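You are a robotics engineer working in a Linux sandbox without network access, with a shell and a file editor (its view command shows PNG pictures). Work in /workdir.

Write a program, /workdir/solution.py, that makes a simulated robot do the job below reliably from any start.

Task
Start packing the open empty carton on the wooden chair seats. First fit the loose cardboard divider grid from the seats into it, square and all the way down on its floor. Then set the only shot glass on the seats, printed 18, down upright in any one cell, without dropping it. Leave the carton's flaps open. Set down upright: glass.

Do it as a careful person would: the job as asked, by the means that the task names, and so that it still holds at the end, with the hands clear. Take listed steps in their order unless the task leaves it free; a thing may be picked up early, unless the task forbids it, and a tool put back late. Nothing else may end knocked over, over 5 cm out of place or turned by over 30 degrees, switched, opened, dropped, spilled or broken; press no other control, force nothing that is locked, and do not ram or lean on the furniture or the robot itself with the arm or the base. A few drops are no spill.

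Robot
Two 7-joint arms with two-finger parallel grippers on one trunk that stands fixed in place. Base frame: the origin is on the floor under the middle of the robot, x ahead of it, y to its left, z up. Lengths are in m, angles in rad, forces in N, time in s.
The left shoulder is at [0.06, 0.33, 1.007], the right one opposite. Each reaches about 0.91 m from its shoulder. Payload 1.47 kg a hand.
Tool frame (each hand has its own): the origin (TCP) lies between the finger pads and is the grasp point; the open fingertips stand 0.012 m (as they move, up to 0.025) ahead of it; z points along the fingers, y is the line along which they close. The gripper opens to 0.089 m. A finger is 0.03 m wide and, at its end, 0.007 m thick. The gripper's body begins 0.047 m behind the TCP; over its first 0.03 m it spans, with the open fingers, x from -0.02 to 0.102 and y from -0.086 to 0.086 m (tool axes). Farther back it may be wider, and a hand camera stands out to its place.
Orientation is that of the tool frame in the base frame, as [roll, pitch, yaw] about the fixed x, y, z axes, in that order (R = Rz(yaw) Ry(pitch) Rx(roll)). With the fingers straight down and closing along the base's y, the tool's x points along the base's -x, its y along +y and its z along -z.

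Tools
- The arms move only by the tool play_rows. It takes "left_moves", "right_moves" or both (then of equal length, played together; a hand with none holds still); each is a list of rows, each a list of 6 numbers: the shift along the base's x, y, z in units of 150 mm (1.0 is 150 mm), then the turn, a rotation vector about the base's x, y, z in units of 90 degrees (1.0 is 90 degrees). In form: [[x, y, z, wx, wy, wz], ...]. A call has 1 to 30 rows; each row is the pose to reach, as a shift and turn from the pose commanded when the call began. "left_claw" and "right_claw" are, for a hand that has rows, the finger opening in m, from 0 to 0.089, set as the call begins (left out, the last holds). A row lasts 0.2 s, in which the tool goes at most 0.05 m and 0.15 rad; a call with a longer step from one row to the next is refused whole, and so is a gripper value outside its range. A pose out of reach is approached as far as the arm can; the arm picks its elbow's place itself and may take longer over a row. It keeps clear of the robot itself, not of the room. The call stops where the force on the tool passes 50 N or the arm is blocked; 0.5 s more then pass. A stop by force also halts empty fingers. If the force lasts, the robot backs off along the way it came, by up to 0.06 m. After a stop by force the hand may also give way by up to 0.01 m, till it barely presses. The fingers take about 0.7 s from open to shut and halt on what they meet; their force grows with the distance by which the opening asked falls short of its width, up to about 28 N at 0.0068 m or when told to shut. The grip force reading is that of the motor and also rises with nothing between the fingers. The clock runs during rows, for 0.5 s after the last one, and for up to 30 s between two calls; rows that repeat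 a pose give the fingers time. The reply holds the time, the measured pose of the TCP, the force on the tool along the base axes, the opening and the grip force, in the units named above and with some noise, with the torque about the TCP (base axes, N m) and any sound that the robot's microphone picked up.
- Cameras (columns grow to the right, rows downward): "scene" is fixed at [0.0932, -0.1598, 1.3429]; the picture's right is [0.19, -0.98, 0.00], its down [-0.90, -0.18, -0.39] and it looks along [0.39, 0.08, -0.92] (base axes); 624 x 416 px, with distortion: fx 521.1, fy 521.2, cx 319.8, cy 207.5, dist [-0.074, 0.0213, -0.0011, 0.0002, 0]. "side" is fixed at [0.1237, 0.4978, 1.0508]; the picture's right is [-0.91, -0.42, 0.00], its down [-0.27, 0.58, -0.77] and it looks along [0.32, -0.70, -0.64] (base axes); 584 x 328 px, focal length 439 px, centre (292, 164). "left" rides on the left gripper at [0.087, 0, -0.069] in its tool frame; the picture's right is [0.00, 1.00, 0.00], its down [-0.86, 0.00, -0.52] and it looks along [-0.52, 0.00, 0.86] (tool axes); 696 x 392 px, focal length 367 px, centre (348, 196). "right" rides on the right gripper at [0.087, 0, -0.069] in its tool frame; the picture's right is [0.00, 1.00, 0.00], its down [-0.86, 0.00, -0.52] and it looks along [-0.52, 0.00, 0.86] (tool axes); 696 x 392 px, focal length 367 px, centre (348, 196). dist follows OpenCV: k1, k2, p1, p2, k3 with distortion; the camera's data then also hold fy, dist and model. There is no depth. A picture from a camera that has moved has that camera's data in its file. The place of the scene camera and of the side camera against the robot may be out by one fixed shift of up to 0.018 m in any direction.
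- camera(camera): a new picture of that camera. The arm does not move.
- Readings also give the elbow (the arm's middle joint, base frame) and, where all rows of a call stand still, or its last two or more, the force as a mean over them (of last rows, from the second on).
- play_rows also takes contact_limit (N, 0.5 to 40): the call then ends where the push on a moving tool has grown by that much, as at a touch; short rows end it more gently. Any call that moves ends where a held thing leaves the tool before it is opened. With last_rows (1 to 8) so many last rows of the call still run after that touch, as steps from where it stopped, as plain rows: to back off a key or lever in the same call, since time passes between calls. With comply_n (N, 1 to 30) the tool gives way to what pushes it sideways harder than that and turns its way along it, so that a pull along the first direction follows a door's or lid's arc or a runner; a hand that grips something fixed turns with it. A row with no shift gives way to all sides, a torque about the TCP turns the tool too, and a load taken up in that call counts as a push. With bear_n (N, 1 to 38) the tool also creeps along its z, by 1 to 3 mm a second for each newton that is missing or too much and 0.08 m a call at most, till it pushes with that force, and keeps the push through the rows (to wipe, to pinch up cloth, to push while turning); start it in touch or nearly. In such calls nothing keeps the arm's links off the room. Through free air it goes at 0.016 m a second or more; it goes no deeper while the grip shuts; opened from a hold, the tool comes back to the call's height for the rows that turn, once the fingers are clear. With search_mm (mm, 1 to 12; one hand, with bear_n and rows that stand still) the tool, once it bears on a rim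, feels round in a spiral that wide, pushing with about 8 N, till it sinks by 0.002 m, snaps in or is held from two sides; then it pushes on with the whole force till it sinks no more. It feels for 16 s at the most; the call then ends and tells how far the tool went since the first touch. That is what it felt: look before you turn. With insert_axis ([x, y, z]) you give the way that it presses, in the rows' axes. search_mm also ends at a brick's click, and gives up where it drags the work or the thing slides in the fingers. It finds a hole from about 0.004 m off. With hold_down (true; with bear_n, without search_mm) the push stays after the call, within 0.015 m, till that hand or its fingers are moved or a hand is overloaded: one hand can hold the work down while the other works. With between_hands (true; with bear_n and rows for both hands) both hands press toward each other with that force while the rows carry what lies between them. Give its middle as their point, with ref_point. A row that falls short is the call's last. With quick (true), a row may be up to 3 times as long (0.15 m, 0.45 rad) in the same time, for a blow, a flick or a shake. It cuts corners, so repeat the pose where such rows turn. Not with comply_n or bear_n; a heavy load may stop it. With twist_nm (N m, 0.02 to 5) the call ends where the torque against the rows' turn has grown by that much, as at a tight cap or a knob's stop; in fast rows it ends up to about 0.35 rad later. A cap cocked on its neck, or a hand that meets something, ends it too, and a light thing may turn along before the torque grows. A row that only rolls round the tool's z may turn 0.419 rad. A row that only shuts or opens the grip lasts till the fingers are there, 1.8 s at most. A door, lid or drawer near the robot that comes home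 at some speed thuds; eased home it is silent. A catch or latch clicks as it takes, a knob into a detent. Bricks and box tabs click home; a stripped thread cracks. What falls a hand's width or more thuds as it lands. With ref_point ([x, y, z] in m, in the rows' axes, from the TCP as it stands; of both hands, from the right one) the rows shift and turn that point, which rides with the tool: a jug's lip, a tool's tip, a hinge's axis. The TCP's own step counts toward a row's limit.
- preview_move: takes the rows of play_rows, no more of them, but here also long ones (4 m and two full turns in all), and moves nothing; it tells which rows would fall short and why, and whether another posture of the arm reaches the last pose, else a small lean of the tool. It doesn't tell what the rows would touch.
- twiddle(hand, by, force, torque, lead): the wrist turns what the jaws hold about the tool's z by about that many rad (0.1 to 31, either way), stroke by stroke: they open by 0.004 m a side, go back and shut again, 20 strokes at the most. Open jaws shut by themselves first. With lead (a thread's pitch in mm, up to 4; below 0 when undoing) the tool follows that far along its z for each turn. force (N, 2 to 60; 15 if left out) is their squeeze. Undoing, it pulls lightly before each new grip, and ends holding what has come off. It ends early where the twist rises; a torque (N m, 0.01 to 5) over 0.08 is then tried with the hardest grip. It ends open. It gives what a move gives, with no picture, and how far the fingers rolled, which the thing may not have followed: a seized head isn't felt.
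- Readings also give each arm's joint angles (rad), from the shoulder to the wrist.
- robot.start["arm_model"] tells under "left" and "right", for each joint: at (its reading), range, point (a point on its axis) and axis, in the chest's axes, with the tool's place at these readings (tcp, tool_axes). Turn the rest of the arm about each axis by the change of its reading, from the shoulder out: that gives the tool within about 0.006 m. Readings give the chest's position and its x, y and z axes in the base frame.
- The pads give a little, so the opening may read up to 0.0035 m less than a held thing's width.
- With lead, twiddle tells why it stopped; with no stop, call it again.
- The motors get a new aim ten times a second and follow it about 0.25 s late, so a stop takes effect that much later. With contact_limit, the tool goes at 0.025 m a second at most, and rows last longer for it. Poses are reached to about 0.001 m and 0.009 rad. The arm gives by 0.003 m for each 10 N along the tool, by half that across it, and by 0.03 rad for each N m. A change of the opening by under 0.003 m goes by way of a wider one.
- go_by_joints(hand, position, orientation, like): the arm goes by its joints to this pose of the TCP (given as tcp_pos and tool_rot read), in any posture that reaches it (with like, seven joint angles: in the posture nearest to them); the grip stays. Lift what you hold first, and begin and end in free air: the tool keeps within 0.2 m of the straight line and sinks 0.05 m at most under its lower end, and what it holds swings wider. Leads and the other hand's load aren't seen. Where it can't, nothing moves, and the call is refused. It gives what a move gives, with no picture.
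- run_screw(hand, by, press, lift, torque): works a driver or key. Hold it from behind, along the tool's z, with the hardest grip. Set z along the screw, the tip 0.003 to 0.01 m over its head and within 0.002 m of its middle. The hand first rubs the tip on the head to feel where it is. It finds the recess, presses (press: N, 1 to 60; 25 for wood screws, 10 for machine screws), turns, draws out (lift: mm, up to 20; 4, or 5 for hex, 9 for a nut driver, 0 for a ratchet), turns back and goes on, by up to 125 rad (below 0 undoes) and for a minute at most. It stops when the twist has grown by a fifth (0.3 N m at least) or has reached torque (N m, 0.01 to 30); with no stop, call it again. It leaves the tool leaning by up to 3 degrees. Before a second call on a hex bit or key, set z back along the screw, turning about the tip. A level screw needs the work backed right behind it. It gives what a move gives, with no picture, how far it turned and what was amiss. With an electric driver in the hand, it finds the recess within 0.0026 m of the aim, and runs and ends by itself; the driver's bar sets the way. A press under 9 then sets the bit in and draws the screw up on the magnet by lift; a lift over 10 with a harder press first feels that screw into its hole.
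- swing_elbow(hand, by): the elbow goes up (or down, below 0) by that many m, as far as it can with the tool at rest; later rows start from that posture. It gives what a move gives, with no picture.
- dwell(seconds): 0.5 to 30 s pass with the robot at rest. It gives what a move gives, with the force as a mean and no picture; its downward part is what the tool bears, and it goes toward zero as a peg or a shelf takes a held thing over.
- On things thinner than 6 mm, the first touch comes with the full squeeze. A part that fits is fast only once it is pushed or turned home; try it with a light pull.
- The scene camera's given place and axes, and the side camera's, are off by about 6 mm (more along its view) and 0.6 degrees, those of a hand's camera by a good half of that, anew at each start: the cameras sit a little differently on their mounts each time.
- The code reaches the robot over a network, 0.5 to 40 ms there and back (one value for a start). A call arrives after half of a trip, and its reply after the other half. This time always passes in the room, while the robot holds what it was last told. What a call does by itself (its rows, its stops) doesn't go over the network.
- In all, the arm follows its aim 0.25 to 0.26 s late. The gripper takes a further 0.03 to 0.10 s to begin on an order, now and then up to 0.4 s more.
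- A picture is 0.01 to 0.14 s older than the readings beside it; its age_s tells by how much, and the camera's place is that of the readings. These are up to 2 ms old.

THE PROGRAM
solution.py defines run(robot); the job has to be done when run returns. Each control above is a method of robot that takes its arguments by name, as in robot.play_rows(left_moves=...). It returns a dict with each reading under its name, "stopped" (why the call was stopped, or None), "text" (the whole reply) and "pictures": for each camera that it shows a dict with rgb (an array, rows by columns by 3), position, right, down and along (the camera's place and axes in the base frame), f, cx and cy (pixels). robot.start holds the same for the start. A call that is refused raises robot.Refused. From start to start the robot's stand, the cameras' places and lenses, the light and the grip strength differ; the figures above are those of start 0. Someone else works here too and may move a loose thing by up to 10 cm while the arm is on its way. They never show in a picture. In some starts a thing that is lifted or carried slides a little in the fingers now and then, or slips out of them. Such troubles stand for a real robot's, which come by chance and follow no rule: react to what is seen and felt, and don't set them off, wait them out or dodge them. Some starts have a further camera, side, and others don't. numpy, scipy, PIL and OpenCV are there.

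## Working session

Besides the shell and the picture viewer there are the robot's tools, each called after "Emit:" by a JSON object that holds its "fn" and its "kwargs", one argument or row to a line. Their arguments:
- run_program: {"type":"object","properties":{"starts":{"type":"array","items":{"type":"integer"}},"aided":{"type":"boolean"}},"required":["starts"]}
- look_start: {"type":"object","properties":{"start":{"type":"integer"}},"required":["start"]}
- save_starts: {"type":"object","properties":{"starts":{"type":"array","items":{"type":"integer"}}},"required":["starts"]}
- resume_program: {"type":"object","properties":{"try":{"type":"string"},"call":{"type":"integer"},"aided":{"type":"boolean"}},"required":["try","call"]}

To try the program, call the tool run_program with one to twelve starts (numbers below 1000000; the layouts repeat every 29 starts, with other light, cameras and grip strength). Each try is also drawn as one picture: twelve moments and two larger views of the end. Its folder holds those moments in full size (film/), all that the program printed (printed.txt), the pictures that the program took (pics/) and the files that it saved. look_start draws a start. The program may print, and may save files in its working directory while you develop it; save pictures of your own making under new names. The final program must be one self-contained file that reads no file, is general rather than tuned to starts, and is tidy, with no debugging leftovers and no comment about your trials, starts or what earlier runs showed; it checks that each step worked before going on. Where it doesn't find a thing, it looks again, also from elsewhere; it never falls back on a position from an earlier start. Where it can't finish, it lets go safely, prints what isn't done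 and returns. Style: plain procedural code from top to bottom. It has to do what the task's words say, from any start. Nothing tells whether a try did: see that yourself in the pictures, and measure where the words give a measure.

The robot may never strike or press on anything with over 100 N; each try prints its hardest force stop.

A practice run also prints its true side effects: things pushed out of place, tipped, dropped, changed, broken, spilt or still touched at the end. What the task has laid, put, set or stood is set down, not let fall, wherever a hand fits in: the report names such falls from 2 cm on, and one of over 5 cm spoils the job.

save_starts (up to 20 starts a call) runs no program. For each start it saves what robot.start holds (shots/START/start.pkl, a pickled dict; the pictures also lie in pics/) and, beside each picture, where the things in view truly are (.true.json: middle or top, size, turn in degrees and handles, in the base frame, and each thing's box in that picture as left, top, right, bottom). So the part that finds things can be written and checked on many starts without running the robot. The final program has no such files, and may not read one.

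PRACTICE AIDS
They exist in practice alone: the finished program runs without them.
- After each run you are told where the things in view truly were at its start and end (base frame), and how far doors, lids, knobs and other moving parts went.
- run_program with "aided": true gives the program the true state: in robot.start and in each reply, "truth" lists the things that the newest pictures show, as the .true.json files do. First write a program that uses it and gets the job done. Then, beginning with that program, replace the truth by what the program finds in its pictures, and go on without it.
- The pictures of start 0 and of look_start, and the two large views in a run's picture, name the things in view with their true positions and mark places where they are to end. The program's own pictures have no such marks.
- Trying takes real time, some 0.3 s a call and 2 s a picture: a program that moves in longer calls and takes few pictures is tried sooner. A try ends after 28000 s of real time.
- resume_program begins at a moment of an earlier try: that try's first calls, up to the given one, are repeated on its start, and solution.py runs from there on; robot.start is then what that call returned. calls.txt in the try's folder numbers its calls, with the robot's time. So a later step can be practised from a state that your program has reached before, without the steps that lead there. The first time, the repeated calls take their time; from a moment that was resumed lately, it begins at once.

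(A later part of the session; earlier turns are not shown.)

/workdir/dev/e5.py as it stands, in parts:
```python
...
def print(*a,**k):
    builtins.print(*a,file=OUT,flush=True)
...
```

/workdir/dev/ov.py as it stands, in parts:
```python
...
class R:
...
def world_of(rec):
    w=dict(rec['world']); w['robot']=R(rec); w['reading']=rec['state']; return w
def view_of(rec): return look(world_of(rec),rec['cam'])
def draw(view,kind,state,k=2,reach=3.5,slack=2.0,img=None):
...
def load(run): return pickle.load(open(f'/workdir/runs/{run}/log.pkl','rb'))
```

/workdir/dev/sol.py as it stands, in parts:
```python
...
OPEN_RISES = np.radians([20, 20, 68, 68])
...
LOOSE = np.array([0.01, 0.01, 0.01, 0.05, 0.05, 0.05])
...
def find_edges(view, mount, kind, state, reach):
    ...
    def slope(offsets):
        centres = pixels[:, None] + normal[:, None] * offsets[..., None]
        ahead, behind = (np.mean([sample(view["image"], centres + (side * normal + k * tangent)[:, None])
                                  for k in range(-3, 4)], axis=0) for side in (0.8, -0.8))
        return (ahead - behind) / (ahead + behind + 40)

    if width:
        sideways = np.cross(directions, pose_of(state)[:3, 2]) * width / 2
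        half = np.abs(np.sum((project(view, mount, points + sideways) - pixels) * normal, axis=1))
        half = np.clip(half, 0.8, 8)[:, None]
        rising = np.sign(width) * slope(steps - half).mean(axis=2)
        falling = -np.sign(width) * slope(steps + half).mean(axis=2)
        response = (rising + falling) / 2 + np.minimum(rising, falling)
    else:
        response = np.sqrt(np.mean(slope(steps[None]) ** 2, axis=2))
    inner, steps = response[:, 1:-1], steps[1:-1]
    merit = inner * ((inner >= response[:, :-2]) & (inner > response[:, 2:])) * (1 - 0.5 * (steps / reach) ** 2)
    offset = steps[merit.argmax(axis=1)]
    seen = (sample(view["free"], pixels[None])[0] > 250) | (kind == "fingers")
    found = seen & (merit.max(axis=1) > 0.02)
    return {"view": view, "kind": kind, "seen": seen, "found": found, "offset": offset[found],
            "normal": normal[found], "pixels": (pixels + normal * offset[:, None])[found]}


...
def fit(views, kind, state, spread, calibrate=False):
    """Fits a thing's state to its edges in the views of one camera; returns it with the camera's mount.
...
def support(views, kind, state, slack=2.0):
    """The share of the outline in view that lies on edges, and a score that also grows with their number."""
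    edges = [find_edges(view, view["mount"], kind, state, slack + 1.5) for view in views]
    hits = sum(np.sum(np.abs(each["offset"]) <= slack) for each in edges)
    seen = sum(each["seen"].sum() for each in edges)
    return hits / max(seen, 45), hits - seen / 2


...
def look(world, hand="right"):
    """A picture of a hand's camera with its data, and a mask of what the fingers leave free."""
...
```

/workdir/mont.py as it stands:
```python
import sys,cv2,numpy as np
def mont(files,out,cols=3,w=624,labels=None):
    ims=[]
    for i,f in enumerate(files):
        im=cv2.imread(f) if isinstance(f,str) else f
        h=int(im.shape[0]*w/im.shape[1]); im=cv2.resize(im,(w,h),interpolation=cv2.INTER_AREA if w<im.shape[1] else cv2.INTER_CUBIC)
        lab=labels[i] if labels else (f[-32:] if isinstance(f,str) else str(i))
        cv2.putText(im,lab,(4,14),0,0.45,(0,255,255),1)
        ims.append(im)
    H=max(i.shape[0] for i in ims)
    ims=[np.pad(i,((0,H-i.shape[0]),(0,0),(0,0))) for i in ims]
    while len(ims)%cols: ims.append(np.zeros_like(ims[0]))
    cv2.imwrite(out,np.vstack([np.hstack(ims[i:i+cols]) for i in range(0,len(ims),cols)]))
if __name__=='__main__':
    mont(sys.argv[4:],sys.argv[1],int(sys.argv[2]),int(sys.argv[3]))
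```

View /workdir/runs/010_start3/film.png

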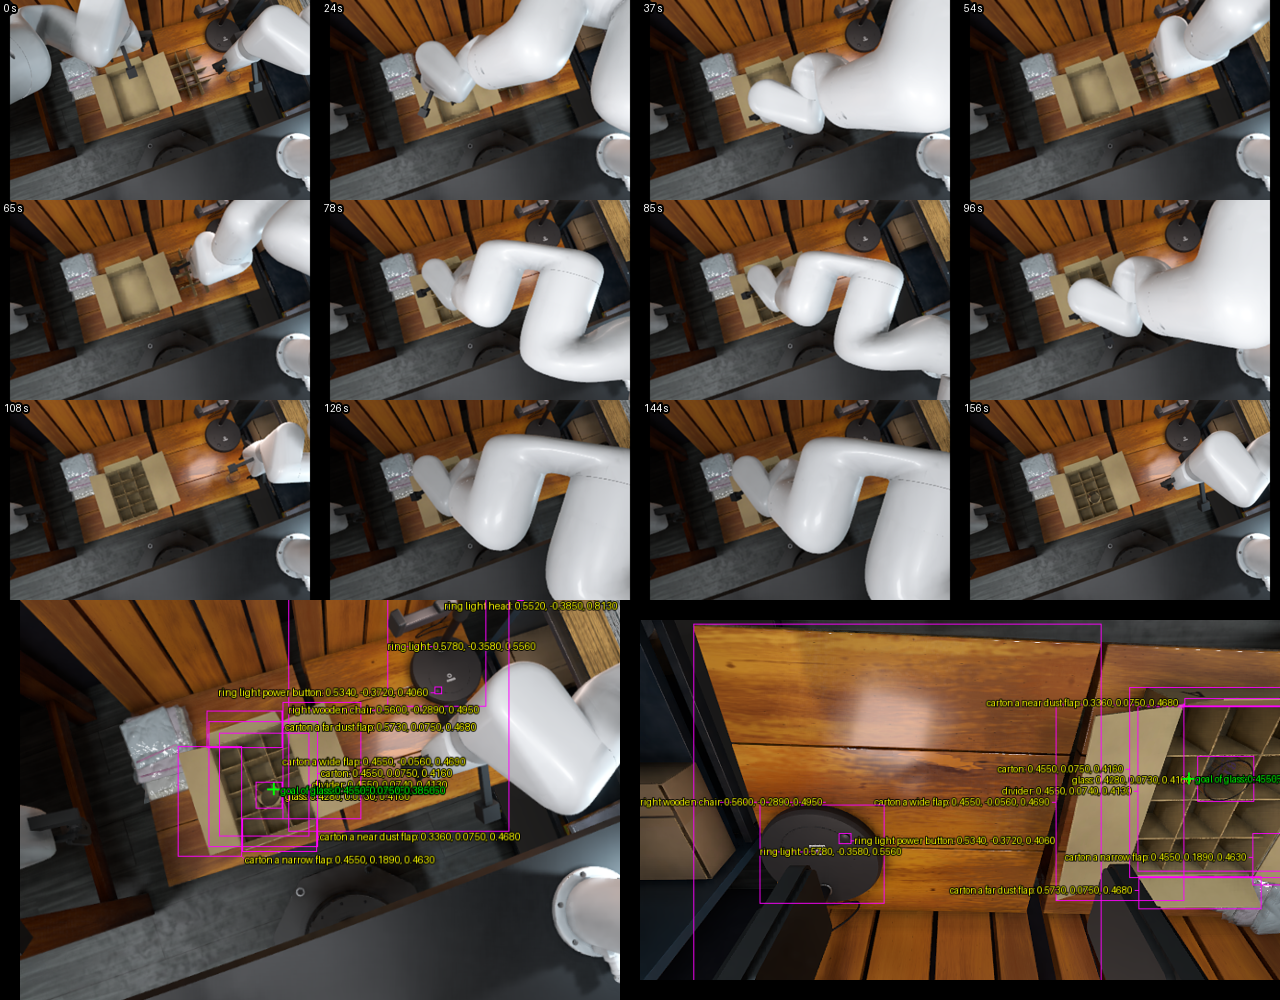

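```bash
cd /workdir && cat > tr.sh <<'E'
#!/bin/bash
# compact trace: drops survey travel, joints
sed 's/ q \[[^]]*\]//; s/  */ /g; s/right_//g; s/contact_limit/cl/; s/'"'"'//g' "$1/trace.txt" | grep -v "claw: 0.089\|pic .* survey\|pic .* calibrate\|joints at" | cut -c1-${2:-170}
E
chmod +x tr.sh; ./tr.sh runs/010_start3 | sed -n '20,200p'
```

```text
t=61.3 {claw: 0.0} at [450.1, -190.0, 443.8] F [0.7, 0.4, 0.4] M [0.01, 0.02, 0.02] w 0.0019 
 TRUTH divider ([0.45, -0.191, 0.411], -180.0, 1)
 pic 13 right see_hold
 confirm divider True [450.5, -189.8, 382.7, 12.9, -7.0, 0.4] [1.0, 52.5]
>> see_hold cpu 0.2 (hold, [0.6, 0.1, -61.1, 0.9, -2.4, 1571.1], world, [450.5, -189.8, 382.7, 12.9, -7.0, 0.4])
t=62.8 {cl: 5} at [451.4, -190.2, 451.7] F [-1.0, 0.7, 0.8] M [0.02, 0.02, -0.01] w 0.0019 
 TRUTH divider ([0.451, -0.191, 0.419], -180.0, 0)
t=64.9 {cl: 3} at [449.4, -203.0, 483.5] F [0.2, -0.1, -0.4] M [-0.02, -0.01, -0.01] w 0.0019 
 TRUTH divider ([0.449, -0.204, 0.451], -180.0, 1)
t=66.6 {} at [449.8, -200.9, 574.2] F [0.1, -0.2, -0.5] M [0.0, -0.02, -0.01] w 0.0019 
 TRUTH divider ([0.45, -0.202, 0.541], -180.0, 1)
>> pick_up cpu 2.2 
 pic 14 right see_hold
 confirm divider True [449.8, -202.2, 513.1, -7.0, 1.1, 1.6] [1.0, 52.5]
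>> see_hold cpu 0.2 (hold, [0.9, 0.3, -61.2, 0.0, -4.5, 1572.2], world, [449.8, -202.2, 513.1, -7.0, 1.1, 1.6])
t=69.7 {} at [449.7, 71.1, 574.1] F [-0.3, 0.1, -0.4] M [-0.03, 0.0, 0.01] w 0.0019 
 TRUTH divider ([0.45, 0.07, 0.541], -180.0, 0)
 pic 15 left watch_carton
 confirm carton True [449.7, 70.7, 382.0, 0.0, 0.0, -1.4] [0.79, 57.0]
>> watch_carton cpu 0.1 (0.4, [450.0, 70.6, 382.0, 0.0, 0.0, -0.0])
t=71.3 {} at [454.7, 76.4, 541.4] F [-1.0, -0.1, 0.0] M [0.04, 0.01, -0.02] w 0.0019 
 TRUTH divider ([0.452, 0.071, 0.509], 180.0, 10)
 pic 16 right see_hold
 confirm divider True [449.1, 67.5, 481.3, -139.0, 90.1, -5.9] [0.92, 44.5]
>> see_hold cpu 0.2 (hold, [0.5, 0.1, -61.0, -0.6, -3.8, 1572.3], world, [449.1, 67.5, 481.3, -139.0, 90.1, -5.9])
t=73.9 {cl: 2.5} at [453.4, 76.5, 512.3] F [0.2, 0.2, -0.1] M [0.02, 0.04, -0.06] w 0.0019 
 TRUTH divider ([0.45, 0.071, 0.48], 180.0, 10)
t=75.4 {cl: 2.5} at [458.6, 82.6, 510.2] F [0.6, 0.4, 0.4] M [0.0, -0.01, -0.01] w 0.0019 
 TRUTH divider ([0.456, 0.077, 0.478], 179.0, 9)
 TRUTH carton ([0.453, 0.074, 0.416], 180.0, 0)
t=77.9 {cl: 2.5} at [454.0, 76.2, 504.6] F [-0.1, 1.0, -1.2] M [0.0, 0.01, 0.01] w 0.0019 
 TRUTH divider ([0.454, 0.075, 0.471], 180.0, 0)
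 TRUTH carton ([0.454, 0.075, 0.416], 180.0, 0)
t=82.8 {cl: 2.5} at [454.6, 75.8, 446.6] F [-0.5, 0.3, 1.0] M [0.03, -0.03, 0.0] w 0.0019 stopped in row 22 (right hand): the force on the tool changed by as much as was 
 TRUTH divider ([0.455, 0.075, 0.413], 180.0, 0)
 TRUTH carton ([0.455, 0.075, 0.416], -180.0, 0)
 pic 17 right see_hold
 confirm divider True [454.6, 75.3, 385.4, -0.1, -2.2, -0.0] [1.0, 53.0]
>> see_hold cpu 0.3 (hold, [0.5, 0.0, -61.2, -0.1, -3.8, 1570.6], world, [454.6, 75.3, 385.4, -0.1, -2.2, -0.0])
>> lower_divider cpu 0.5 True
t=84.8 {claw: 0.019000000000000003} at [454.3, 75.0, 446.3] F [0.4, 0.9, 0.6] M [-0.01, 0.02, 0.06] w 0.0187 
t=86.9 {} at [454.2, 75.2, 481.2] F [0.7, 0.2, -0.5] M [0.02, 0.01, -0.02] w 0.0187 
t=89.6 {} at [453.6, 75.4, 573.6] F [-0.5, 0.3, -0.4] M [0.03, -0.04, -0.01] w 0.0187 
t=90.5 {} at [449.9, 70.4, 573.8] F [0.6, 0.2, -0.3] M [0.03, -0.01, -0.01] w 0.0187 
>> clear_hand cpu 0.0 
 confirm carton True [454.2, 75.3, 382.0, 0.0, 0.0, -0.8] [0.99, 310.5]
 confirm lamp True [579.9, -415.3, 382.0, 0.0, 0.0, -139.6] [0.98, 74.0]
 confirm divider True [454.5, 75.0, 384.2, -0.5, 0.6, 0.6] [1.0, 321.0]
 confirm glass True [370.7, -370.1, 380.7, -3.4, -7.0, 0.0] [0.97, 56.0]
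t=102.1 {} at [340.4, -219.6, 699.6] F [0.0, 0.0, -0.7] M [-0.03, 0.0, -0.01] w 0.089 
>> survey cpu 2.6 {carton: [454.2, 75.3, 382.0, 0.0, 0.0, -0.8], lamp: [579.9, -415.3, 382.0, 0.0, 0.0, -139.6], divider: [454.5, 75.0, 384.2, -0.5, 0.6, 0.6], glass: [37
>> plan cpu 1.4 [[370.3, -369.8, 589.0, 3141.6, 0.0, 1570.8], [370.3, -369.8, 457.3, 3141.6, 0.0, 1570.8]]
t=108.2 {claw: 0.07} at [369.9, -369.8, 589.1] F [-0.2, -0.1, -0.6] M [0.02, 0.03, 0.05] w 0.0697 
t=109.5 {} at [370.1, -371.3, 486.6] F [-0.1, -0.3, 0.1] M [-0.01, -0.01, -0.03] w 0.0697 
t=110.4 {} at [370.8, -369.1, 488.3] F [0.5, -0.2, 0.3] M [0.0, -0.02, 0.01] w 0.0697 
 pic 23 right pick_up
 confirm glass True [370.3, -370.6, 381.9, -8.1, -3.0, -0.0] [1.0, 30.0]
t=112.8 {cl: 2.5} at [369.7, -369.0, 457.7] F [0.4, -0.1, -1.4] M [-0.03, -0.01, -0.01] w 0.0697 
 pic 24 right pick_up
 confirm glass True [370.2, -370.0, 382.2, -3.8, -4.4, 0.0] [0.82, 19.0]
t=114.4 {claw: 0.0} at [369.8, -370.2, 457.9] F [-0.8, 0.3, -0.5] M [0.04, 0.03, -0.02] w 0.0503 
 TRUTH glass ([0.37, -0.371, 0.413], 180.0, 0)
 pic 25 right see_hold
 confirm glass False [369.9, -372.0, 381.9, -7.9, -5.9, 0.0] [0.67, 10.0]
>> see_hold cpu 0.9 (hold, [2.4, -2.2, -75.1, -23.5, 25.9, 1577.2], world, [367.3, -372.8, 382.8, -26.5, 29.6, -0.5])
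t=116.5 {cl: 5} at [370.6, -370.2, 467.4] F [0.1, 0.3, -0.9] M [0.0, -0.03, 0.01] w 0.0503 
 TRUTH glass ([0.371, -0.371, 0.423], -180.0, 0)
t=118.1 {cl: 3} at [370.3, -370.4, 486.7] F [-0.9, 0.0, -0.9] M [-0.03, 0.02, 0.02] w 0.0503 
 TRUTH glass ([0.37, -0.372, 0.442], -180.0, 0)
t=120.0 {} at [370.0, -370.0, 588.6] F [0.8, -0.8, 0.2] M [-0.01, 0.02, 0.0] w 0.0503 
 TRUTH glass ([0.37, -0.371, 0.544], -180.0, 1)
>> pick_up cpu 2.5 
 pic 26 right see_hold
 confirm glass False [370.0, -365.0, 518.3, 24.3, 2.7, 6.9] [0.71, 13.5]
>> see_hold cpu 1.1 (hold, [0.8, 1.9, -77.1, 12.7, -27.3, 1575.7], world, [371.6, -370.2, 511.5, 19.8, -22.7, 6.0])
t=125.6 {} at [428.7, 78.1, 590.2] F [-0.3, 0.4, -1.0] M [0.03, 0.0, 0.0] w 0.0503 
 TRUTH glass ([0.428, 0.077, 0.545], -180.0, 1)
 pic 27 left watch_carton
 confirm carton True [454.0, 75.1, 382.0, 0.0, 0.0, -0.9] [0.82, 73.0]
>> watch_carton cpu 0.2 (0.3, [454.2, 75.3, 382.0, 0.0, 0.0, -0.8])
t=128.9 {cl: 2.5} at [424.8, 76.8, 534.1] F [-0.1, 0.5, -0.4] M [-0.02, -0.02, 0.0] w 0.0503 
 TRUTH glass ([0.424, 0.076, 0.489], -180.0, 1)
 pic 28 right see_hold
 confirm glass True [423.4, 74.8, 457.9, -16.7, 15.7, 3.1] [0.87, 19.0]
>> see_hold cpu 0.1 (hold, [0.9, 0.4, -76.2, -2.8, -9.0, 1575.9], world, [423.4, 74.8, 457.9, -16.7, 15.7, 3.1])
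 confirm divider True [454.4, 75.4, 385.0, 0.0, 0.0, -0.6] [0.82, 53.0]
t=131.8 {cl: 2.5} at [427.1, 76.1, 490.5] F [0.3, 0.2, -1.2] M [0.02, -0.01, -0.01] w 0.0503 
 TRUTH glass ([0.427, 0.075, 0.446], -180.0, 1)
 pic 29 right see_hold
 confirm glass False [426.6, 75.9, 415.0, 8.1, 4.4, 3.3] [0.64, 9.0]
>> see_hold cpu 0.7 (hold, [-3.1, 0.5, -73.9, 34.8, -8.6, 1575.1], world, [426.7, 79.5, 416.6, 38.9, 4.0, 2.5])
 confirm divider True [454.6, 75.3, 385.0, 0.0, 0.0, -1.0] [0.89, 57.0]
t=136.4 {cl: 2} at [427.8, 75.1, 464.6] F [0.2, 0.1, 0.2] M [0.02, -0.03, -0.04] w 0.0503 stopped in row 16 (right hand): the force on the tool changed by as much as was 
 TRUTH divider ([0.455, 0.075, 0.413], -180.0, 0)
 TRUTH glass ([0.428, 0.073, 0.42], -180.0, 1)
 TRUTH carton ([0.455, 0.075, 0.416], 180.0, 0)
 pic 30 right see_hold
 confirm glass True [425.2, 73.7, 390.9, -27.2, 31.6, -0.2] [0.76, 14.5]
>> see_hold cpu 0.1 (hold, [-0.4, -2.1, -73.8, -2.2, 24.9, 1575.2], world, [425.2, 73.7, 390.9, -27.2, 31.6, -0.2])
>> lower_glass cpu 1.4 True
t=138.2 {claw: 0.064} at [427.4, 75.3, 464.5] F [-0.2, -0.5, -0.3] M [0.01, 0.0, -0.02] w 0.0637 
 TRUTH divider ([0.455, 0.074, 0.413], -180.0, 0)
 TRUTH glass ([0.428, 0.073, 0.416], -180.0, 0)
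t=139.9 {} at [426.8, 75.1, 486.4] F [0.0, 0.8, 0.5] M [-0.01, -0.04, -0.02] w 0.0637 
t=143.0 {} at [428.0, 75.1, 591.5] F [0.1, -0.5, 0.5] M [0.03, 0.03, 0.0] w 0.0637 
t=143.9 {} at [427.9, 78.5, 590.3] F [0.4, 0.0, 0.3] M [-0.01, 0.02, -0.01] w 0.0637 
>> clear_hand cpu 0.0 
 confirm carton True [454.8, 75.6, 382.0, 0.0, 0.0, -1.0] [0.99, 301.0]
 confirm lamp True [580.1, -415.8, 382.0, 0.0, 0.0, -139.6] [0.97, 72.0]
 confirm divider True [455.0, 74.3, 384.1, 1.4, 2.5, 4.1] [1.0, 317.0]
 confirm glass True [427.6, 73.1, 384.8, 1.5, 1.6, -0.3] [0.97, 113.0]
t=154.7 {} at [340.5, -219.9, 700.5] F [-0.6, 0.6, -0.4] M [0.0, -0.02, -0.01] w 0.0885 
>> survey cpu 2.2 {carton: [454.8, 75.6, 382.0, 0.0, 0.0, -1.0], lamp: [580.1, -415.8, 382.0, 0.0, 0.0, -139.6], divider: [455.0, 74.3, 384.1, 1.4, 2.5, 4.1], glass: [427
```

```bash
cd /workdir/dev && cat > a1.py <<'E'
from ov import *
np.set_printoptions(precision=1,suppress=True,linewidth=200)
L=load('010_start3'); ims=[]
for i in (23,24,25,26,28,29):
    r=L[i]; w=world_of(r); v=view_of(r)
    c=np.array(r['truth']['glass'][0]); s=np.r_[c-[0,0,.031],0,0,0]
    s=fit([v],'glass',s,LOOSE)[0]
    print(i,c,s*1e3,np.round(support([v],'glass',s),2).tolist()); ims.append(draw(v,'glass',s)[150:,340:1050])
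mont(ims,'/workdir/v/a.png',3,560,list('abcdef'))
E
python3 a1.py
```

```text
23 [ 0.4 -0.4  0.4] [ 370.3 -370.6  381.9   -8.2   -2.9    0. ] [1.0, 30.0]
24 [ 0.4 -0.4  0.4] [ 370.2 -370.   382.2   -3.4   -4.4    0. ] [0.82, 19.0]
25 [ 0.4 -0.4  0.4] [ 367.4 -372.5  382.9  -23.3   28.7   -0.2] [0.71, 12.0]
26 [ 0.4 -0.4  0.5] [ 370.2 -364.8  518.4   25.6   -1.3   -0. ] [0.71, 13.5]
28 [0.4 0.1 0.5] [423.3  74.8 457.9 -16.7  16.4   0. ] [0.87, 19.0]
29 [0.4 0.1 0.4] [426.6  75.8 414.9   7.4   4.5  -0.1] [0.67, 10.0]
```

View /workdir/v/a.png

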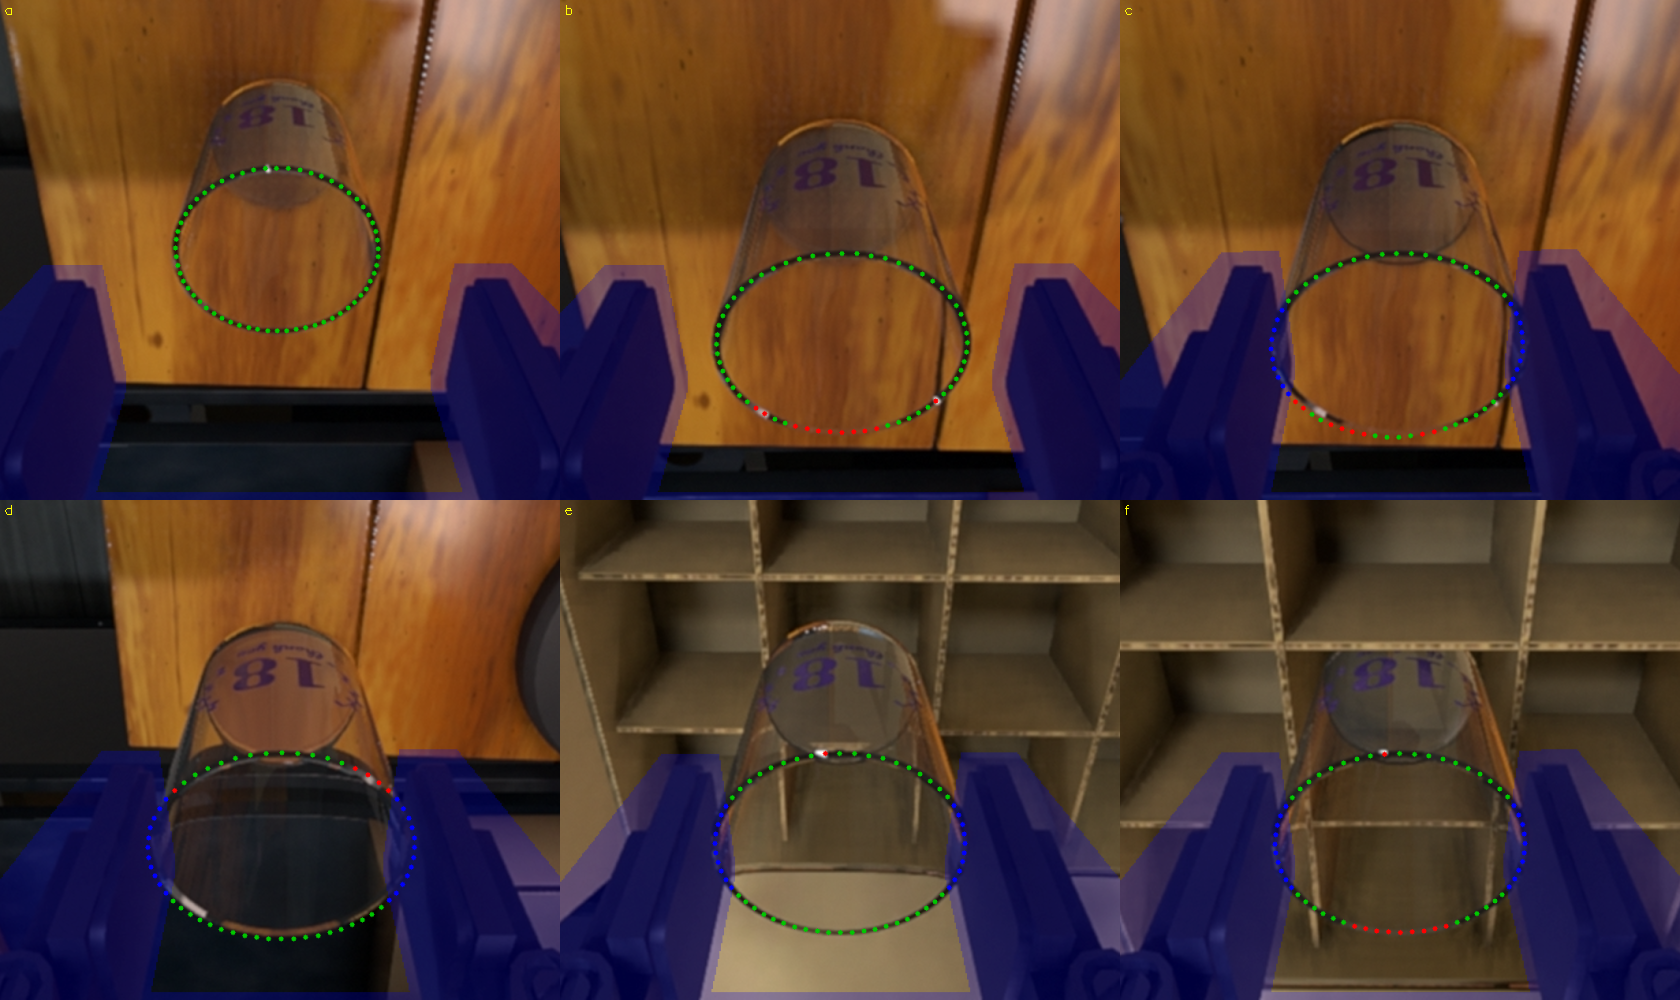

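```bash
cd /workdir/dev && cat data.py && sed -n 1,60p t4.py && python3 - <<'E'
import pickle
L=pickle.load(open('/workdir/runs/008_start9/log.pkl','rb'))
print([(i,r['tag'],r['cam']) for i,r in enumerate(L)]); print(L[5].keys(), L[5]['state'].keys())
E
```

```text
import sys; sys.path+=['/workdir','/workdir/dev']
import pickle, numpy as np, cv2
import vis
from vis import *
from mont import mont
np.set_printoptions(precision=4,suppress=True,linewidth=200)
CAM_AX=None
def view_of(pic,st,hand='right'):
    tool=Rotation.from_euler('xyz',st[hand+'_tool_rot']).as_matrix()
    return vis.make_view(pic,np.array(st[hand+'_tcp_pos']),tool,st[hand+'_width'])
def load(run):
    V={}
    for r in pickle.load(open(f'/workdir/runs/{run}/log.pkl','rb')):
        if r['cam']!='right': continue
        v=view_of(r['pic'],r['state']); v['truth']={}
        for t in r['reading']['truth']:
            if t['name']=='glass' and t['centre'][1]>0.4: continue
            v['truth'][t['name']]=t
        v['state']=r['state']; V.setdefault(r['tag'],v)
    return V
def tstate(v,kind):
    t=v['truth'][kind]; h={'divider':0.028,'glass':0.031,'carton':0.034}[kind]
    s=np.r_[np.array(t['centre'])-[0,0,h],0,0,np.radians((t['yaw']+90)%180-90)]
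    return np.r_[s,vis.FLAP_RISES] if kind=='carton' else s
def draw(v,mount,items,k=1.5):
    im=cv2.resize(np.clip(v['image'][:,:,::-1],0,255).astype(np.uint8),None,fx=k,fy=k,interpolation=cv2.INTER_CUBIC)
    for kind,s in items:
        e=vis.find_edges(v,mount,kind,s,3); px=vis.project(v,mount,vis.outline(kind,s,v['eye'])[0])
        for p,f,se,o in zip(px,e['found'],e['seen'],e['offset']):
            if np.abs(p).max()<5000: cv2.circle(im,tuple(int(x*16) for x in (p+0.5)*k-0.5),24,(0,255,0) if f and abs(o)<1 else (0,0,255) if se else (255,0,0),-1,cv2.LINE_AA,4)
    return im
from data import *
import time
MS=np.array([.004]*3+[.006]*3)
def calib(views,things):
    kinds=list(things)
    cuts=np.cumsum([6]+[len(things[k]) for k in kinds])
    x=np.concatenate([np.zeros(6)]+[things[k] for k in kinds]); x0=x.copy()
    sp=np.concatenate([MS]+[{'carton':np.r_[.02,.02,.02,0,0,.05,[.1]*4],'divider':[.02,.02,0,0,0,.05],'glass':[.02,.02,0,0,0,0]}[k] for k in kinds])
    def unpack(x):
        p=np.split(x.copy(),cuts[:-1]); T=dict(zip(kinds,p[1:]))
        for s in T.values(): s[2]=T['carton'][2]
        return p[0][:6],T
    for n,reach in enumerate((16,12,8,8,5,3,2)):
        m,T=unpack(x); E=[find_edges(v,m,k,T[k],reach) for v in views for k in kinds]; E=[e for e in E if e['found'].sum()>20]
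        F=[find_edges(v,m,'fingers',v['hand'],reach+3) for v in views if n>2]
        def f(x):
            m,T=unpack(x); return np.concatenate([misses(e,m,T[e['kind']]) for e in E]+[0.4*misses(e,m,e['view']['hand']) for e in F])
        x=solve(f,x,x0,sp,reach/5)
    return unpack(x)
TM=pickle.load(open('shape.pkl','rb'))[-36:].reshape(-1,6)
rng=np.random.default_rng(0)
for i in range(1,7):
  V=load(f'007_start{i}')
  for mode in(0,1):
    th={k:tstate(V['survey1' if k!='carton' else 'survey2'],k) for k in('carton','divider','glass')}
    tr={k:v.copy() for k,v in th.items()}
    for s in th.values(): s[:2]+=rng.normal(0,.003,2); s[2]=0.388; s[5]+=0.02
    vs=[V[t] for t in['survey1','survey2','carton1','carton2','carton3']]
    if mode:
        R=axes_of(vs[0]['hand']); e0=(vs[0]['eye']-vs[0]['hand'][:3])@R; A0=R.T@vs[0]['axes']
        for v in vs: R=axes_of(v['hand']); v['eye']=v['hand'][:3]+R@e0; v['axes']=R@A0
    t=time.time(); m,T=calib(vs,th)
    print(i,mode,round(time.time()-t,1),((m-TM[i-1])*1e3).round(1),*[((T[k]-tr[k])[[0,1,2,5]]*1e3).round(1) for k in T],[round(agreement(v,m,'carton',T['carton'])[1],2).item() for v in vs])
[(0, 'survey1', 'right'), (1, 'survey2', 'right'), (2, 'carton1', 'right'), (3, 'carton2', 'right'), (4, 'carton3', 'right'), (5, 'div2', 'right'), (6, 'div3', 'right'), (7, 'div3', 'right'), (8, 'div3', 'right'), (9, 'div4', 'right'), (10, 'gripped', 'right'), (11, 'lifted', 'right'), (12, 'over1', 'right'), (13, 'over2', 'right'), (14, 'tilted', 'right'), (15, 'level', 'right'), (16, 'down', 'right'), (17, 'check1', 'right'), (18, 'glass0', 'right'), (19, 'glass1', 'right'), (20, 'glass2', 'right'), (21, 'glass3', 'right'), (22, 'ggrip', 'right'), (23, 'glift', 'right'), (24, 'ghigh', 'right'), (25, 'gover1', 'right'), (26, 'gover2',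 'right'), (27, 'gin', 'right'), (28, 'gdown', 'right'), (29, 'grel', 'right'), (30, 'end', 'right')]
dict_keys(['tag', 'cam', 'pic', 'reading', 'state']) dict_keys(['stopped', 'text', 'time', 'left_tcp_pos', 'left_tool_rot', 'left_force', 'left_moment', 'left_width', 'left_grip_force', 'left_joint angles', 'left_elbow', 'right_tcp_pos', 'right_tool_rot', 'right_force', 'right_moment', 'right_width', 'right_grip_force', 'right_joint angles', 'right_elbow', "right joints allow a turn about the tool's z of", 'chest position', 'chest axes', 'truth'])
```

```bash
cd /workdir/dev && cat > ds.py <<'E'
from ov import *
import os
np.set_printoptions(precision=1,suppress=True,linewidth=220)
RUNS=[f'007_start{i}' for i in range(1,7)]+[f'008_start{i}' for i in range(7,17)]
def truth(rec,kind):
    T=[t for t in rec['reading']['truth'] if t['name']==kind and t['centre'][1]<0.4]
    if not T: return None
    t=T[0]; h={'divider':0.028,'glass':0.031,'carton':0.034}[kind]
    s=np.r_[np.array(t['centre'])-[0,0,h],0,0,np.radians((t['yaw']+90)%180-90)]
    return np.r_[s,OPEN_RISES] if kind=='carton' else s
def wof(rec,mount): return {'robot':R(rec),'reading':rec['state'],'mount':{'right':mount},'load':None}
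M=pickle.load(open('/workdir/dev/mounts.pkl','rb')) if os.path.exists('/workdir/dev/mounts.pkl') else {}
def old(run):
    D={}
    for r in load(run):
        if r['cam']=='right': D.setdefault(r['tag'],r)
    if run not in M:
        vs=[look(wof(D[t],np.zeros(6))) for t in ('survey1','survey2','carton1','carton2','carton3')]
        c,m=fit(vs,'carton',truth(D['survey2'],'carton'),np.r_[LOOSE*[1,1,1,0,0,1],[0.1]*4],calibrate=True)
        M[run]=(m,c); pickle.dump(M,open('/workdir/dev/mounts.pkl','wb')); print(run,(c-truth(D['survey2'],'carton'))[:6]*1e3)
    return D,M[run][0],M[run][1]
E
cat > a2.py <<'E'
from ds import *
for run in RUNS:
    D,m,c=old(run)
    if 'ggrip' not in D: continue
    out=[]; ref=None
    for t in ('glass3','ggrip','glift','ghigh','gover1','gover2','gin','gdown'):
        if t not in D: continue
        r=D[t]; w=wof(r,m); v=look(w); g=truth(r,'glass')
        if g is None: continue
        if len(sys.argv)>1 and t!='glass3': v['free'][:]=255
        s=fit([v],'glass',g+[.001,-.001,.001,0,0,0],LOOSE)[0]
        e=(s-g)*1e3
        out.append(f"{e[0]:4.1f},{e[1]:4.1f},{e[2]:4.1f} {support([v],'glass',s)[0]:.2f}")
    print(run[4:],' | '.join(out))
E
python3 a2.py
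```

```text
007_start1 [ 0.2 -0.9 -0.1  0.   0.  -0.5]
start1  0.5,-0.9, 0.3 0.85 |  0.8,-0.8,-0.2 0.78 | -2.0,-2.7, 0.8 0.89 | -0.3,-1.6,-0.7 0.87 |  0.8,-0.9, 0.1 0.91 |  0.5,-0.8, 0.5 0.93 |  1.0,-0.5,-0.2 0.78 |  0.7,-1.1,-0.0 0.80
007_start2 [ 0.2 -0.5 -0.1  0.   0.  -2. ]
start2  1.0,-1.0, 1.0 0.00 |  1.0,-1.0, 1.0 0.00 |  1.0,-1.0, 1.0 0.00 |  1.0,-1.0, 1.0 0.00 |  1.0,-1.0, 1.0 0.00 |  1.0,-1.0, 1.0 0.00
007_start3 [ 0.2  0.4 -0.2  0.   0.  -1.8]
start3  0.2,-0.3,-0.3 0.85 | -0.1,-0.5,-0.3 0.76 |  0.2,-0.9,-0.4 0.78 | -0.3,-1.1,-0.0 0.82 |  0.2,-0.6,-0.6 0.89 | -0.0,-0.4, 0.4 0.89 | -0.1, 0.2, 0.0 0.71 | -0.4,-1.1, 0.2 0.67
007_start4 [ 0.6  0.5 -0.2  0.   0.  -0.7]
start4  0.6, 0.5, 0.4 0.85 |  0.5, 0.4,-0.4 0.71 |  0.4, 1.0, 0.1 0.67 |  0.1,-0.4, 0.1 0.87 |  0.2,-0.1, 0.4 0.91 |  0.1,-0.0, 0.6 0.89 |  0.3,-0.4,-0.6 0.78 |  1.1,-1.2,-0.5 0.80
007_start5 [ 0.3  0.3 -0.5  0.   0.   1.5]
start5  0.1,-0.3, 0.3 0.83 | -0.4,-0.3, 0.1 0.78 |  0.3,-0.6, 0.4 0.78 | -0.7,-0.6, 0.3 0.87 |  0.2, 0.1,-0.1 0.98 |  0.3,-0.4, 0.8 0.98 |  0.0,-0.9, 0.3 0.76 |  0.1, 0.2, 0.5 0.80
007_start6 [-0.   0.4 -0.2  0.   0.  -2.6]
start6 -0.4,-0.2,-0.3 0.83 | -3.4,-0.6, 1.4 0.82 | -2.8,-0.8, 1.6 0.78 | -0.3, 0.1,-0.8 0.87 |  0.2,-0.4,-0.4 0.93 | -0.3,-0.3,-1.1 0.93 |  0.7,-2.1, 0.4 0.67 | -3.0,-2.2, 1.0 0.80
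008_start7 [-0.8 -0.  -0.2  0.   0.  -0.3]
start7 -0.3,-0.1, 0.4 0.87 |  0.1,-0.7,-0.2 0.78 | -2.8,-2.3, 1.0 0.91 | -0.6,-1.5,-0.2 0.89 | -0.1,-0.9, 0.4 0.91 |  0.2,-0.1, 0.2 0.93 | -0.6,-0.8, 0.3 0.82 |  0.1,-0.0, 0.1 0.96
008_start8 [-0.4 -0.5 -0.5  0.   0.  -2.4]
start8 -0.4,-0.9, 0.1 0.85 | -0.6,-1.0,-0.4 0.73 |  0.0,-0.6,-0.0 0.71 | -0.7,-1.4,-0.7 0.84 | -0.0,-0.8,-0.4 0.89 | -0.7,-1.4, 0.3 0.87 | -0.4,-0.7, 0.2 0.91 | -0.1,-1.3,-0.0 0.89
008_start9 [-0.2 -0.  -0.6  0.   0.  -0.8]
start9 -0.3,-0.7, 0.1 0.87 |  0.2, 0.0, 0.3 0.82 | -0.2, 0.6, 0.5 0.87 |  0.2,-0.5,-0.0 0.93 |  0.3,-0.5, 0.6 0.91 | -0.2,-1.0, 0.5 0.93 |  0.3, 0.1,-0.2 0.80 |  0.8,-0.5, 0.2 0.82
008_start10 [ 0.7 -0.3 -0.1  0.   0.  -2.3]
start10  0.3,-1.0,-0.2 0.85 |  0.7,-2.1,-0.6 0.76 |  0.2,-0.5,-0.5 0.80 |  0.4,-1.1,-0.0 0.89 |  0.6,-0.5,-0.2 0.96 |  0.4,-0.9,-0.3 0.91 |  0.5,-0.4,-0.0 0.71 |  0.4,-1.5,-0.4 0.78
008_start11 [-0.8 -0.1 -0.3  0.   0.  -0.1]
start11 -0.4,-1.1,-0.4 0.88 | -0.3,-1.4,-0.5 0.78 | -2.9,-2.8, 0.7 0.89 | -0.4,-1.0, 0.0 0.87 | -0.2,-1.4,-0.3 0.93 | -0.3,-1.5,-0.2 0.93 | -0.3,-0.4,-0.6 0.73 | -0.4,-0.0, 0.1 0.73
008_start12 [-0.3  0.3 -0.3  0.   0.  -1.9]
start12 -0.8,-0.5, 0.1 0.83 | -0.9,-0.6, 0.2 0.71 |  1.9, 0.5,-0.9 0.91 | -0.2,-1.2,-0.0 0.84 | -0.3,-0.6,-0.5 0.93 | -0.6,-0.2, 0.9 0.91 |  0.0, 0.4, 0.7 0.73 |  0.2,-0.2, 0.2 0.73
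008_start13 [ 0.1  1.2 -0.2  0.   0.   0.5]
start13 -0.5, 0.1, 0.1 0.88 | -0.3,-0.1,-0.1 0.84 | -0.1,-0.4, 0.2 0.80 | -0.7,-0.8,-0.1 0.93 | -1.1,-0.2,-0.1 0.96 | -0.5,-0.0,-0.0 0.93 | -0.7, 0.5, 0.3 0.84 | -0.1, 1.1, 0.8 0.78
008_start14 [ 0.   0.4 -0.4  0.   0.  -1.4]
start14 -0.2,-2.1, 1.4 0.93 |  0.6,-1.0, 2.6 0.89 |  0.6,-0.6, 2.0 0.87 | -0.7,-1.4, 0.3 0.82 |  0.4,-0.8, 0.3 0.91 |  0.3,-1.0, 0.4 0.91 | -0.0, 0.3, 0.4 0.73 | -0.2,-0.7, 0.4 0.69
008_start15 [ 0.6 -0.  -0.1  0.   0.  -1. ]
start15  0.5,-0.2,-0.0 0.87 |  0.7,-0.9,-0.5 0.78 | -0.3,-0.4,-0.6 0.82 | -0.2,-1.1,-0.7 0.89 |  0.4,-1.1,-0.2 0.96 |  0.6,-0.3, 0.2 0.93 | -0.0,-0.9, 0.1 0.76 |  0.5,-1.3,-0.4 0.73
008_start16 [ 0.6  0.8 -1.   0.   0.  -0.7]
start16 -0.2, 0.0, 0.2 0.85 | -2.5,-1.2, 0.7 0.93 | -2.3,-1.0, 0.8 0.87 |  0.3,-0.3, 0.2 0.87 |  0.0,-0.4, 0.5 0.91 |  0.2,-0.2,-0.1 0.93 | -0.6, 0.3,-0.2 0.73 |  3.0,-0.7, 1.2 0.87
```

```bash
cd /workdir/dev && cp sol.py sol_v1.py && python3 - <<'E'
s=open('sol.py').read()
old=s[s.index("        rising = np.sign(width) * slope"):s.index("    else:\n        response = np.sqrt(np.mean(slope")]
new='''        rising, falling = slope(steps - half).mean(axis=2), -slope(steps + half).mean(axis=2)
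        response = (rising + falling) / 2 + np.minimum(rising, falling)
        if width < 0:
            response = np.maximum(response, -(rising + falling) / 2 - np.maximum(rising, falling))
'''
open('sol.py','w').write(s.replace(old,new))
E
python3 a2.py 1; python3 - <<'E'
import sys; sys.path+=['/workdir/dev']
from ds import *
D,m,c=old('007_start2')
print([t for t in D['ggrip']['reading']['truth'] if t['name']=='glass'], D['ggrip']['state']['right_tcp_pos'], D['ggrip']['state']['right_tool_rot'])
E
```

```text
start1  0.5,-0.8, 0.3 1.00 |  0.9,-1.3,-0.4 0.93 |  0.4,-1.8,-0.1 0.95 | -0.3,-1.9,-0.8 0.95 |  0.9,-0.8, 0.2 1.00 |  0.6,-0.5, 0.6 0.95 |  1.1, 0.2, 0.0 0.97 |  0.7,-0.5, 0.3 0.93
start2  1.0,-1.0, 1.0 0.00 |  1.0,-1.0, 1.0 0.00 |  1.0,-1.0, 1.0 0.00 |  1.5,-4.6,-1.0 0.65 |  1.0,-1.0, 1.0 0.00 |  1.0,-1.0, 1.0 0.00
start3  0.2,-0.2,-0.3 1.00 |  0.1,-0.9,-0.7 0.93 |  0.3,-2.0,-0.9 0.93 | -0.3,-1.8,-0.4 0.97 |  0.2,-0.3,-0.4 0.98 | -0.0,-0.1, 0.6 0.93 | -0.2, 0.1,-0.1 0.98 | -0.3,-1.3, 0.2 0.93
start4  0.6, 0.3, 0.4 1.00 |  0.6,-0.2,-0.7 1.00 |  0.3,-0.0,-0.3 0.98 |  0.1,-0.7,-0.0 0.98 |  0.2,-0.0, 0.4 1.00 |  0.1, 0.2, 0.8 0.97 |  0.4, 0.3,-0.2 0.98 |  1.1,-0.3,-0.1 0.98
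start5  0.2,-0.1, 0.3 1.00 | -0.2,-0.2, 0.1 0.97 |  0.5,-1.3, 0.1 0.97 | -0.6,-1.1, 0.0 0.98 |  0.2,-0.1,-0.2 0.98 |  0.3,-0.8, 0.6 0.98 |  0.1,-0.8, 0.3 0.98 | -0.0,-1.0, 0.1 1.00
start6 -0.4,-0.4,-0.3 1.00 |  0.0,-0.4,-0.3 0.97 | -0.1,-0.1,-0.1 0.92 | -0.2,-0.7,-1.1 0.98 |  0.3,-0.4,-0.4 0.98 | -0.2,-0.1,-1.0 0.97 |  0.7,-1.2,-0.8 0.98 | -0.8, 0.2, 0.6 0.97
start7 -0.3,-0.2, 0.4 0.98 |  0.2,-1.0,-0.3 0.95 | -0.4,-2.0,-0.5 0.95 | -0.6,-1.7,-0.3 0.98 | -0.0,-0.8, 0.4 0.98 |  0.2,-0.2, 0.2 0.98 | -0.6,-0.5, 0.4 0.98 |  0.2,-0.6, 0.0 1.00
start8 -0.5,-0.8, 0.1 0.97 | -0.4,-1.7,-0.7 0.95 |  0.0,-1.7,-0.3 0.97 | -0.8,-1.9,-0.9 0.98 |  0.0,-0.5,-0.2 1.00 | -0.6,-1.2, 0.4 1.00 | -0.4,-0.7, 0.1 0.97 | -0.1,-2.0,-0.4 0.97
start9 -0.3,-0.6, 0.1 1.00 |  0.2,-0.4, 0.1 0.95 | -0.2,-0.1, 0.3 0.92 |  0.3,-1.1,-0.3 0.98 |  0.4,-0.7, 0.5 0.95 | -0.1,-1.1, 0.4 0.95 |  0.5,-0.3,-0.3 0.95 |  0.9,-1.0, 0.1 0.98
start10  0.4,-1.0,-0.2 0.98 |  1.0,-2.0,-0.7 0.90 |  0.3,-1.3,-0.7 0.92 |  0.5,-1.2,-0.1 0.93 |  0.6,-0.3,-0.1 0.98 |  0.4,-0.4,-0.1 0.98 |  0.4,-0.2, 0.0 0.88 | -1.2,-1.3,-1.6 0.82
start11 -0.4,-1.0,-0.3 0.97 | -0.1,-1.6,-0.7 0.95 | -0.5,-2.4,-0.7 0.97 | -0.4,-1.3,-0.2 0.97 | -0.2,-1.3,-0.2 0.95 | -0.4,-1.1, 0.0 0.97 | -0.2,-0.3,-0.6 0.87 | -0.5,-0.2, 0.0 0.90
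start12 -0.6,-0.4, 0.1 1.00 | -0.8,-0.5, 0.1 0.95 | -0.3,-0.6,-0.2 0.93 | -0.2,-1.5,-0.2 0.98 | -0.3,-0.4,-0.4 1.00 | -0.5,-0.4, 0.8 0.98 |  0.2,-0.5, 0.3 1.00 |  0.2,-0.9,-0.1 0.98
start13 -0.6, 0.0, 0.0 0.97 |  0.1,-0.6,-0.5 0.93 |  0.2,-1.1,-0.1 0.98 | -0.6,-1.3,-0.3 0.97 | -1.0, 0.1, 0.1 0.98 | -0.4, 0.3, 0.1 1.00 | -0.6, 0.6, 0.3 0.98 | -0.7,-3.3,-1.7 0.95
start14 -0.5, 0.2, 0.4 1.00 | -0.1,-2.1,-0.4 0.93 |  0.4,-1.7,-0.5 0.98 | -0.8,-1.6, 0.1 0.93 |  0.5,-0.7, 0.3 0.98 |  0.3,-0.9, 0.4 1.00 |  0.1, 0.2, 0.4 1.00 | -0.0,-0.8, 0.5 0.98
start15  0.6,-0.5,-0.1 0.98 |  0.8,-1.0,-0.5 0.95 |  0.1,-1.3,-0.7 0.90 | -0.2,-1.2,-0.7 0.97 |  0.6,-0.8,-0.1 0.95 |  0.6,-0.0, 0.4 0.97 |  0.1,-0.4, 0.4 0.95 |  0.7,-1.0,-0.2 0.93
start16 -0.3, 0.1, 0.2 1.00 |  0.3,-0.4,-0.2 0.97 |  0.2,-0.8,-0.6 0.97 |  0.4,-0.2, 0.2 1.00 |  0.1,-0.3, 0.5 0.97 |  0.3, 0.2, 0.1 1.00 | -0.4, 0.4,-0.2 0.97 |  0.5, 0.0, 0.0 0.98
[{'name': 'glass', 'centre': [0.42, -0.37, 0.413], 'size': [0.051, 0.051, 0.062], 'yaw': 180.0, 'tilt': 0, 'foot_top_z': [0.382, 0.444]}, {'name': 'glass', 'centre': [0.595, 0.6, 0.781], 'size': [0.051, 0.051, 0.062], 'yaw': -85.0, 'tilt': 0, 'foot_top_z': [0.75, 0.812]}, {'name': 'glass', 'centre': [0.665, 0.6, 0.781], 'size': [0.051, 0.051, 0.062], 'yaw': -73.0, 'tilt': 0, 'foot_top_z': [0.75, 0.812]}] [0.508, 0.2019, 0.5652] [3.138, -0.004, 1.566]
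```

```bash
cd /workdir/dev && cat > a1.py <<'E'
from ov import *
np.set_printoptions(precision=1,suppress=True,linewidth=200)
L=load('010_start3'); ims=[]
w=world_of(L[11]); print(w['lamp']*1e3)
V=[view_of(L[i]) for i in (6,7,8,9)]
for yaw in range(-20,21,4):
    s=np.r_[w['lamp'][:5],np.radians(yaw)]
    print(yaw,[round(float(support([v],'pole',s)[1]),1) for v in V])
for v in V[2:]:
    im=draw(v,'lamp',w['lamp']); draw(v,'pole',np.r_[w['lamp'][:5],0],img=im); ims.append(im[250:,:900])
cv2.imwrite('/workdir/v/a.png',np.vstack(ims))
E
python3 a1.py
```

```text
[ 579.9 -415.4  382.     0.     0.  -139.6]
-20 [0.0, 0.0, -12.0, 0.0]
-16 [0.0, 0.0, -9.0, 0.0]
-12 [0.0, 0.0, -5.5, 0.0]
-8 [0.0, 0.0, 8.0, 0.0]
-4 [0.0, 0.0, 0.0, 0.0]
0 [0.0, 0.0, -5.5, 0.0]
4 [0.0, 0.0, -4.5, 0.0]
8 [0.0, 0.0, -3.5, -0.5]
12 [0.0, 0.0, -2.5, 0.0]
16 [0.0, 0.0, -2.0, 0.5]
20 [0.0, 0.0, 1.0, -0.5]
```

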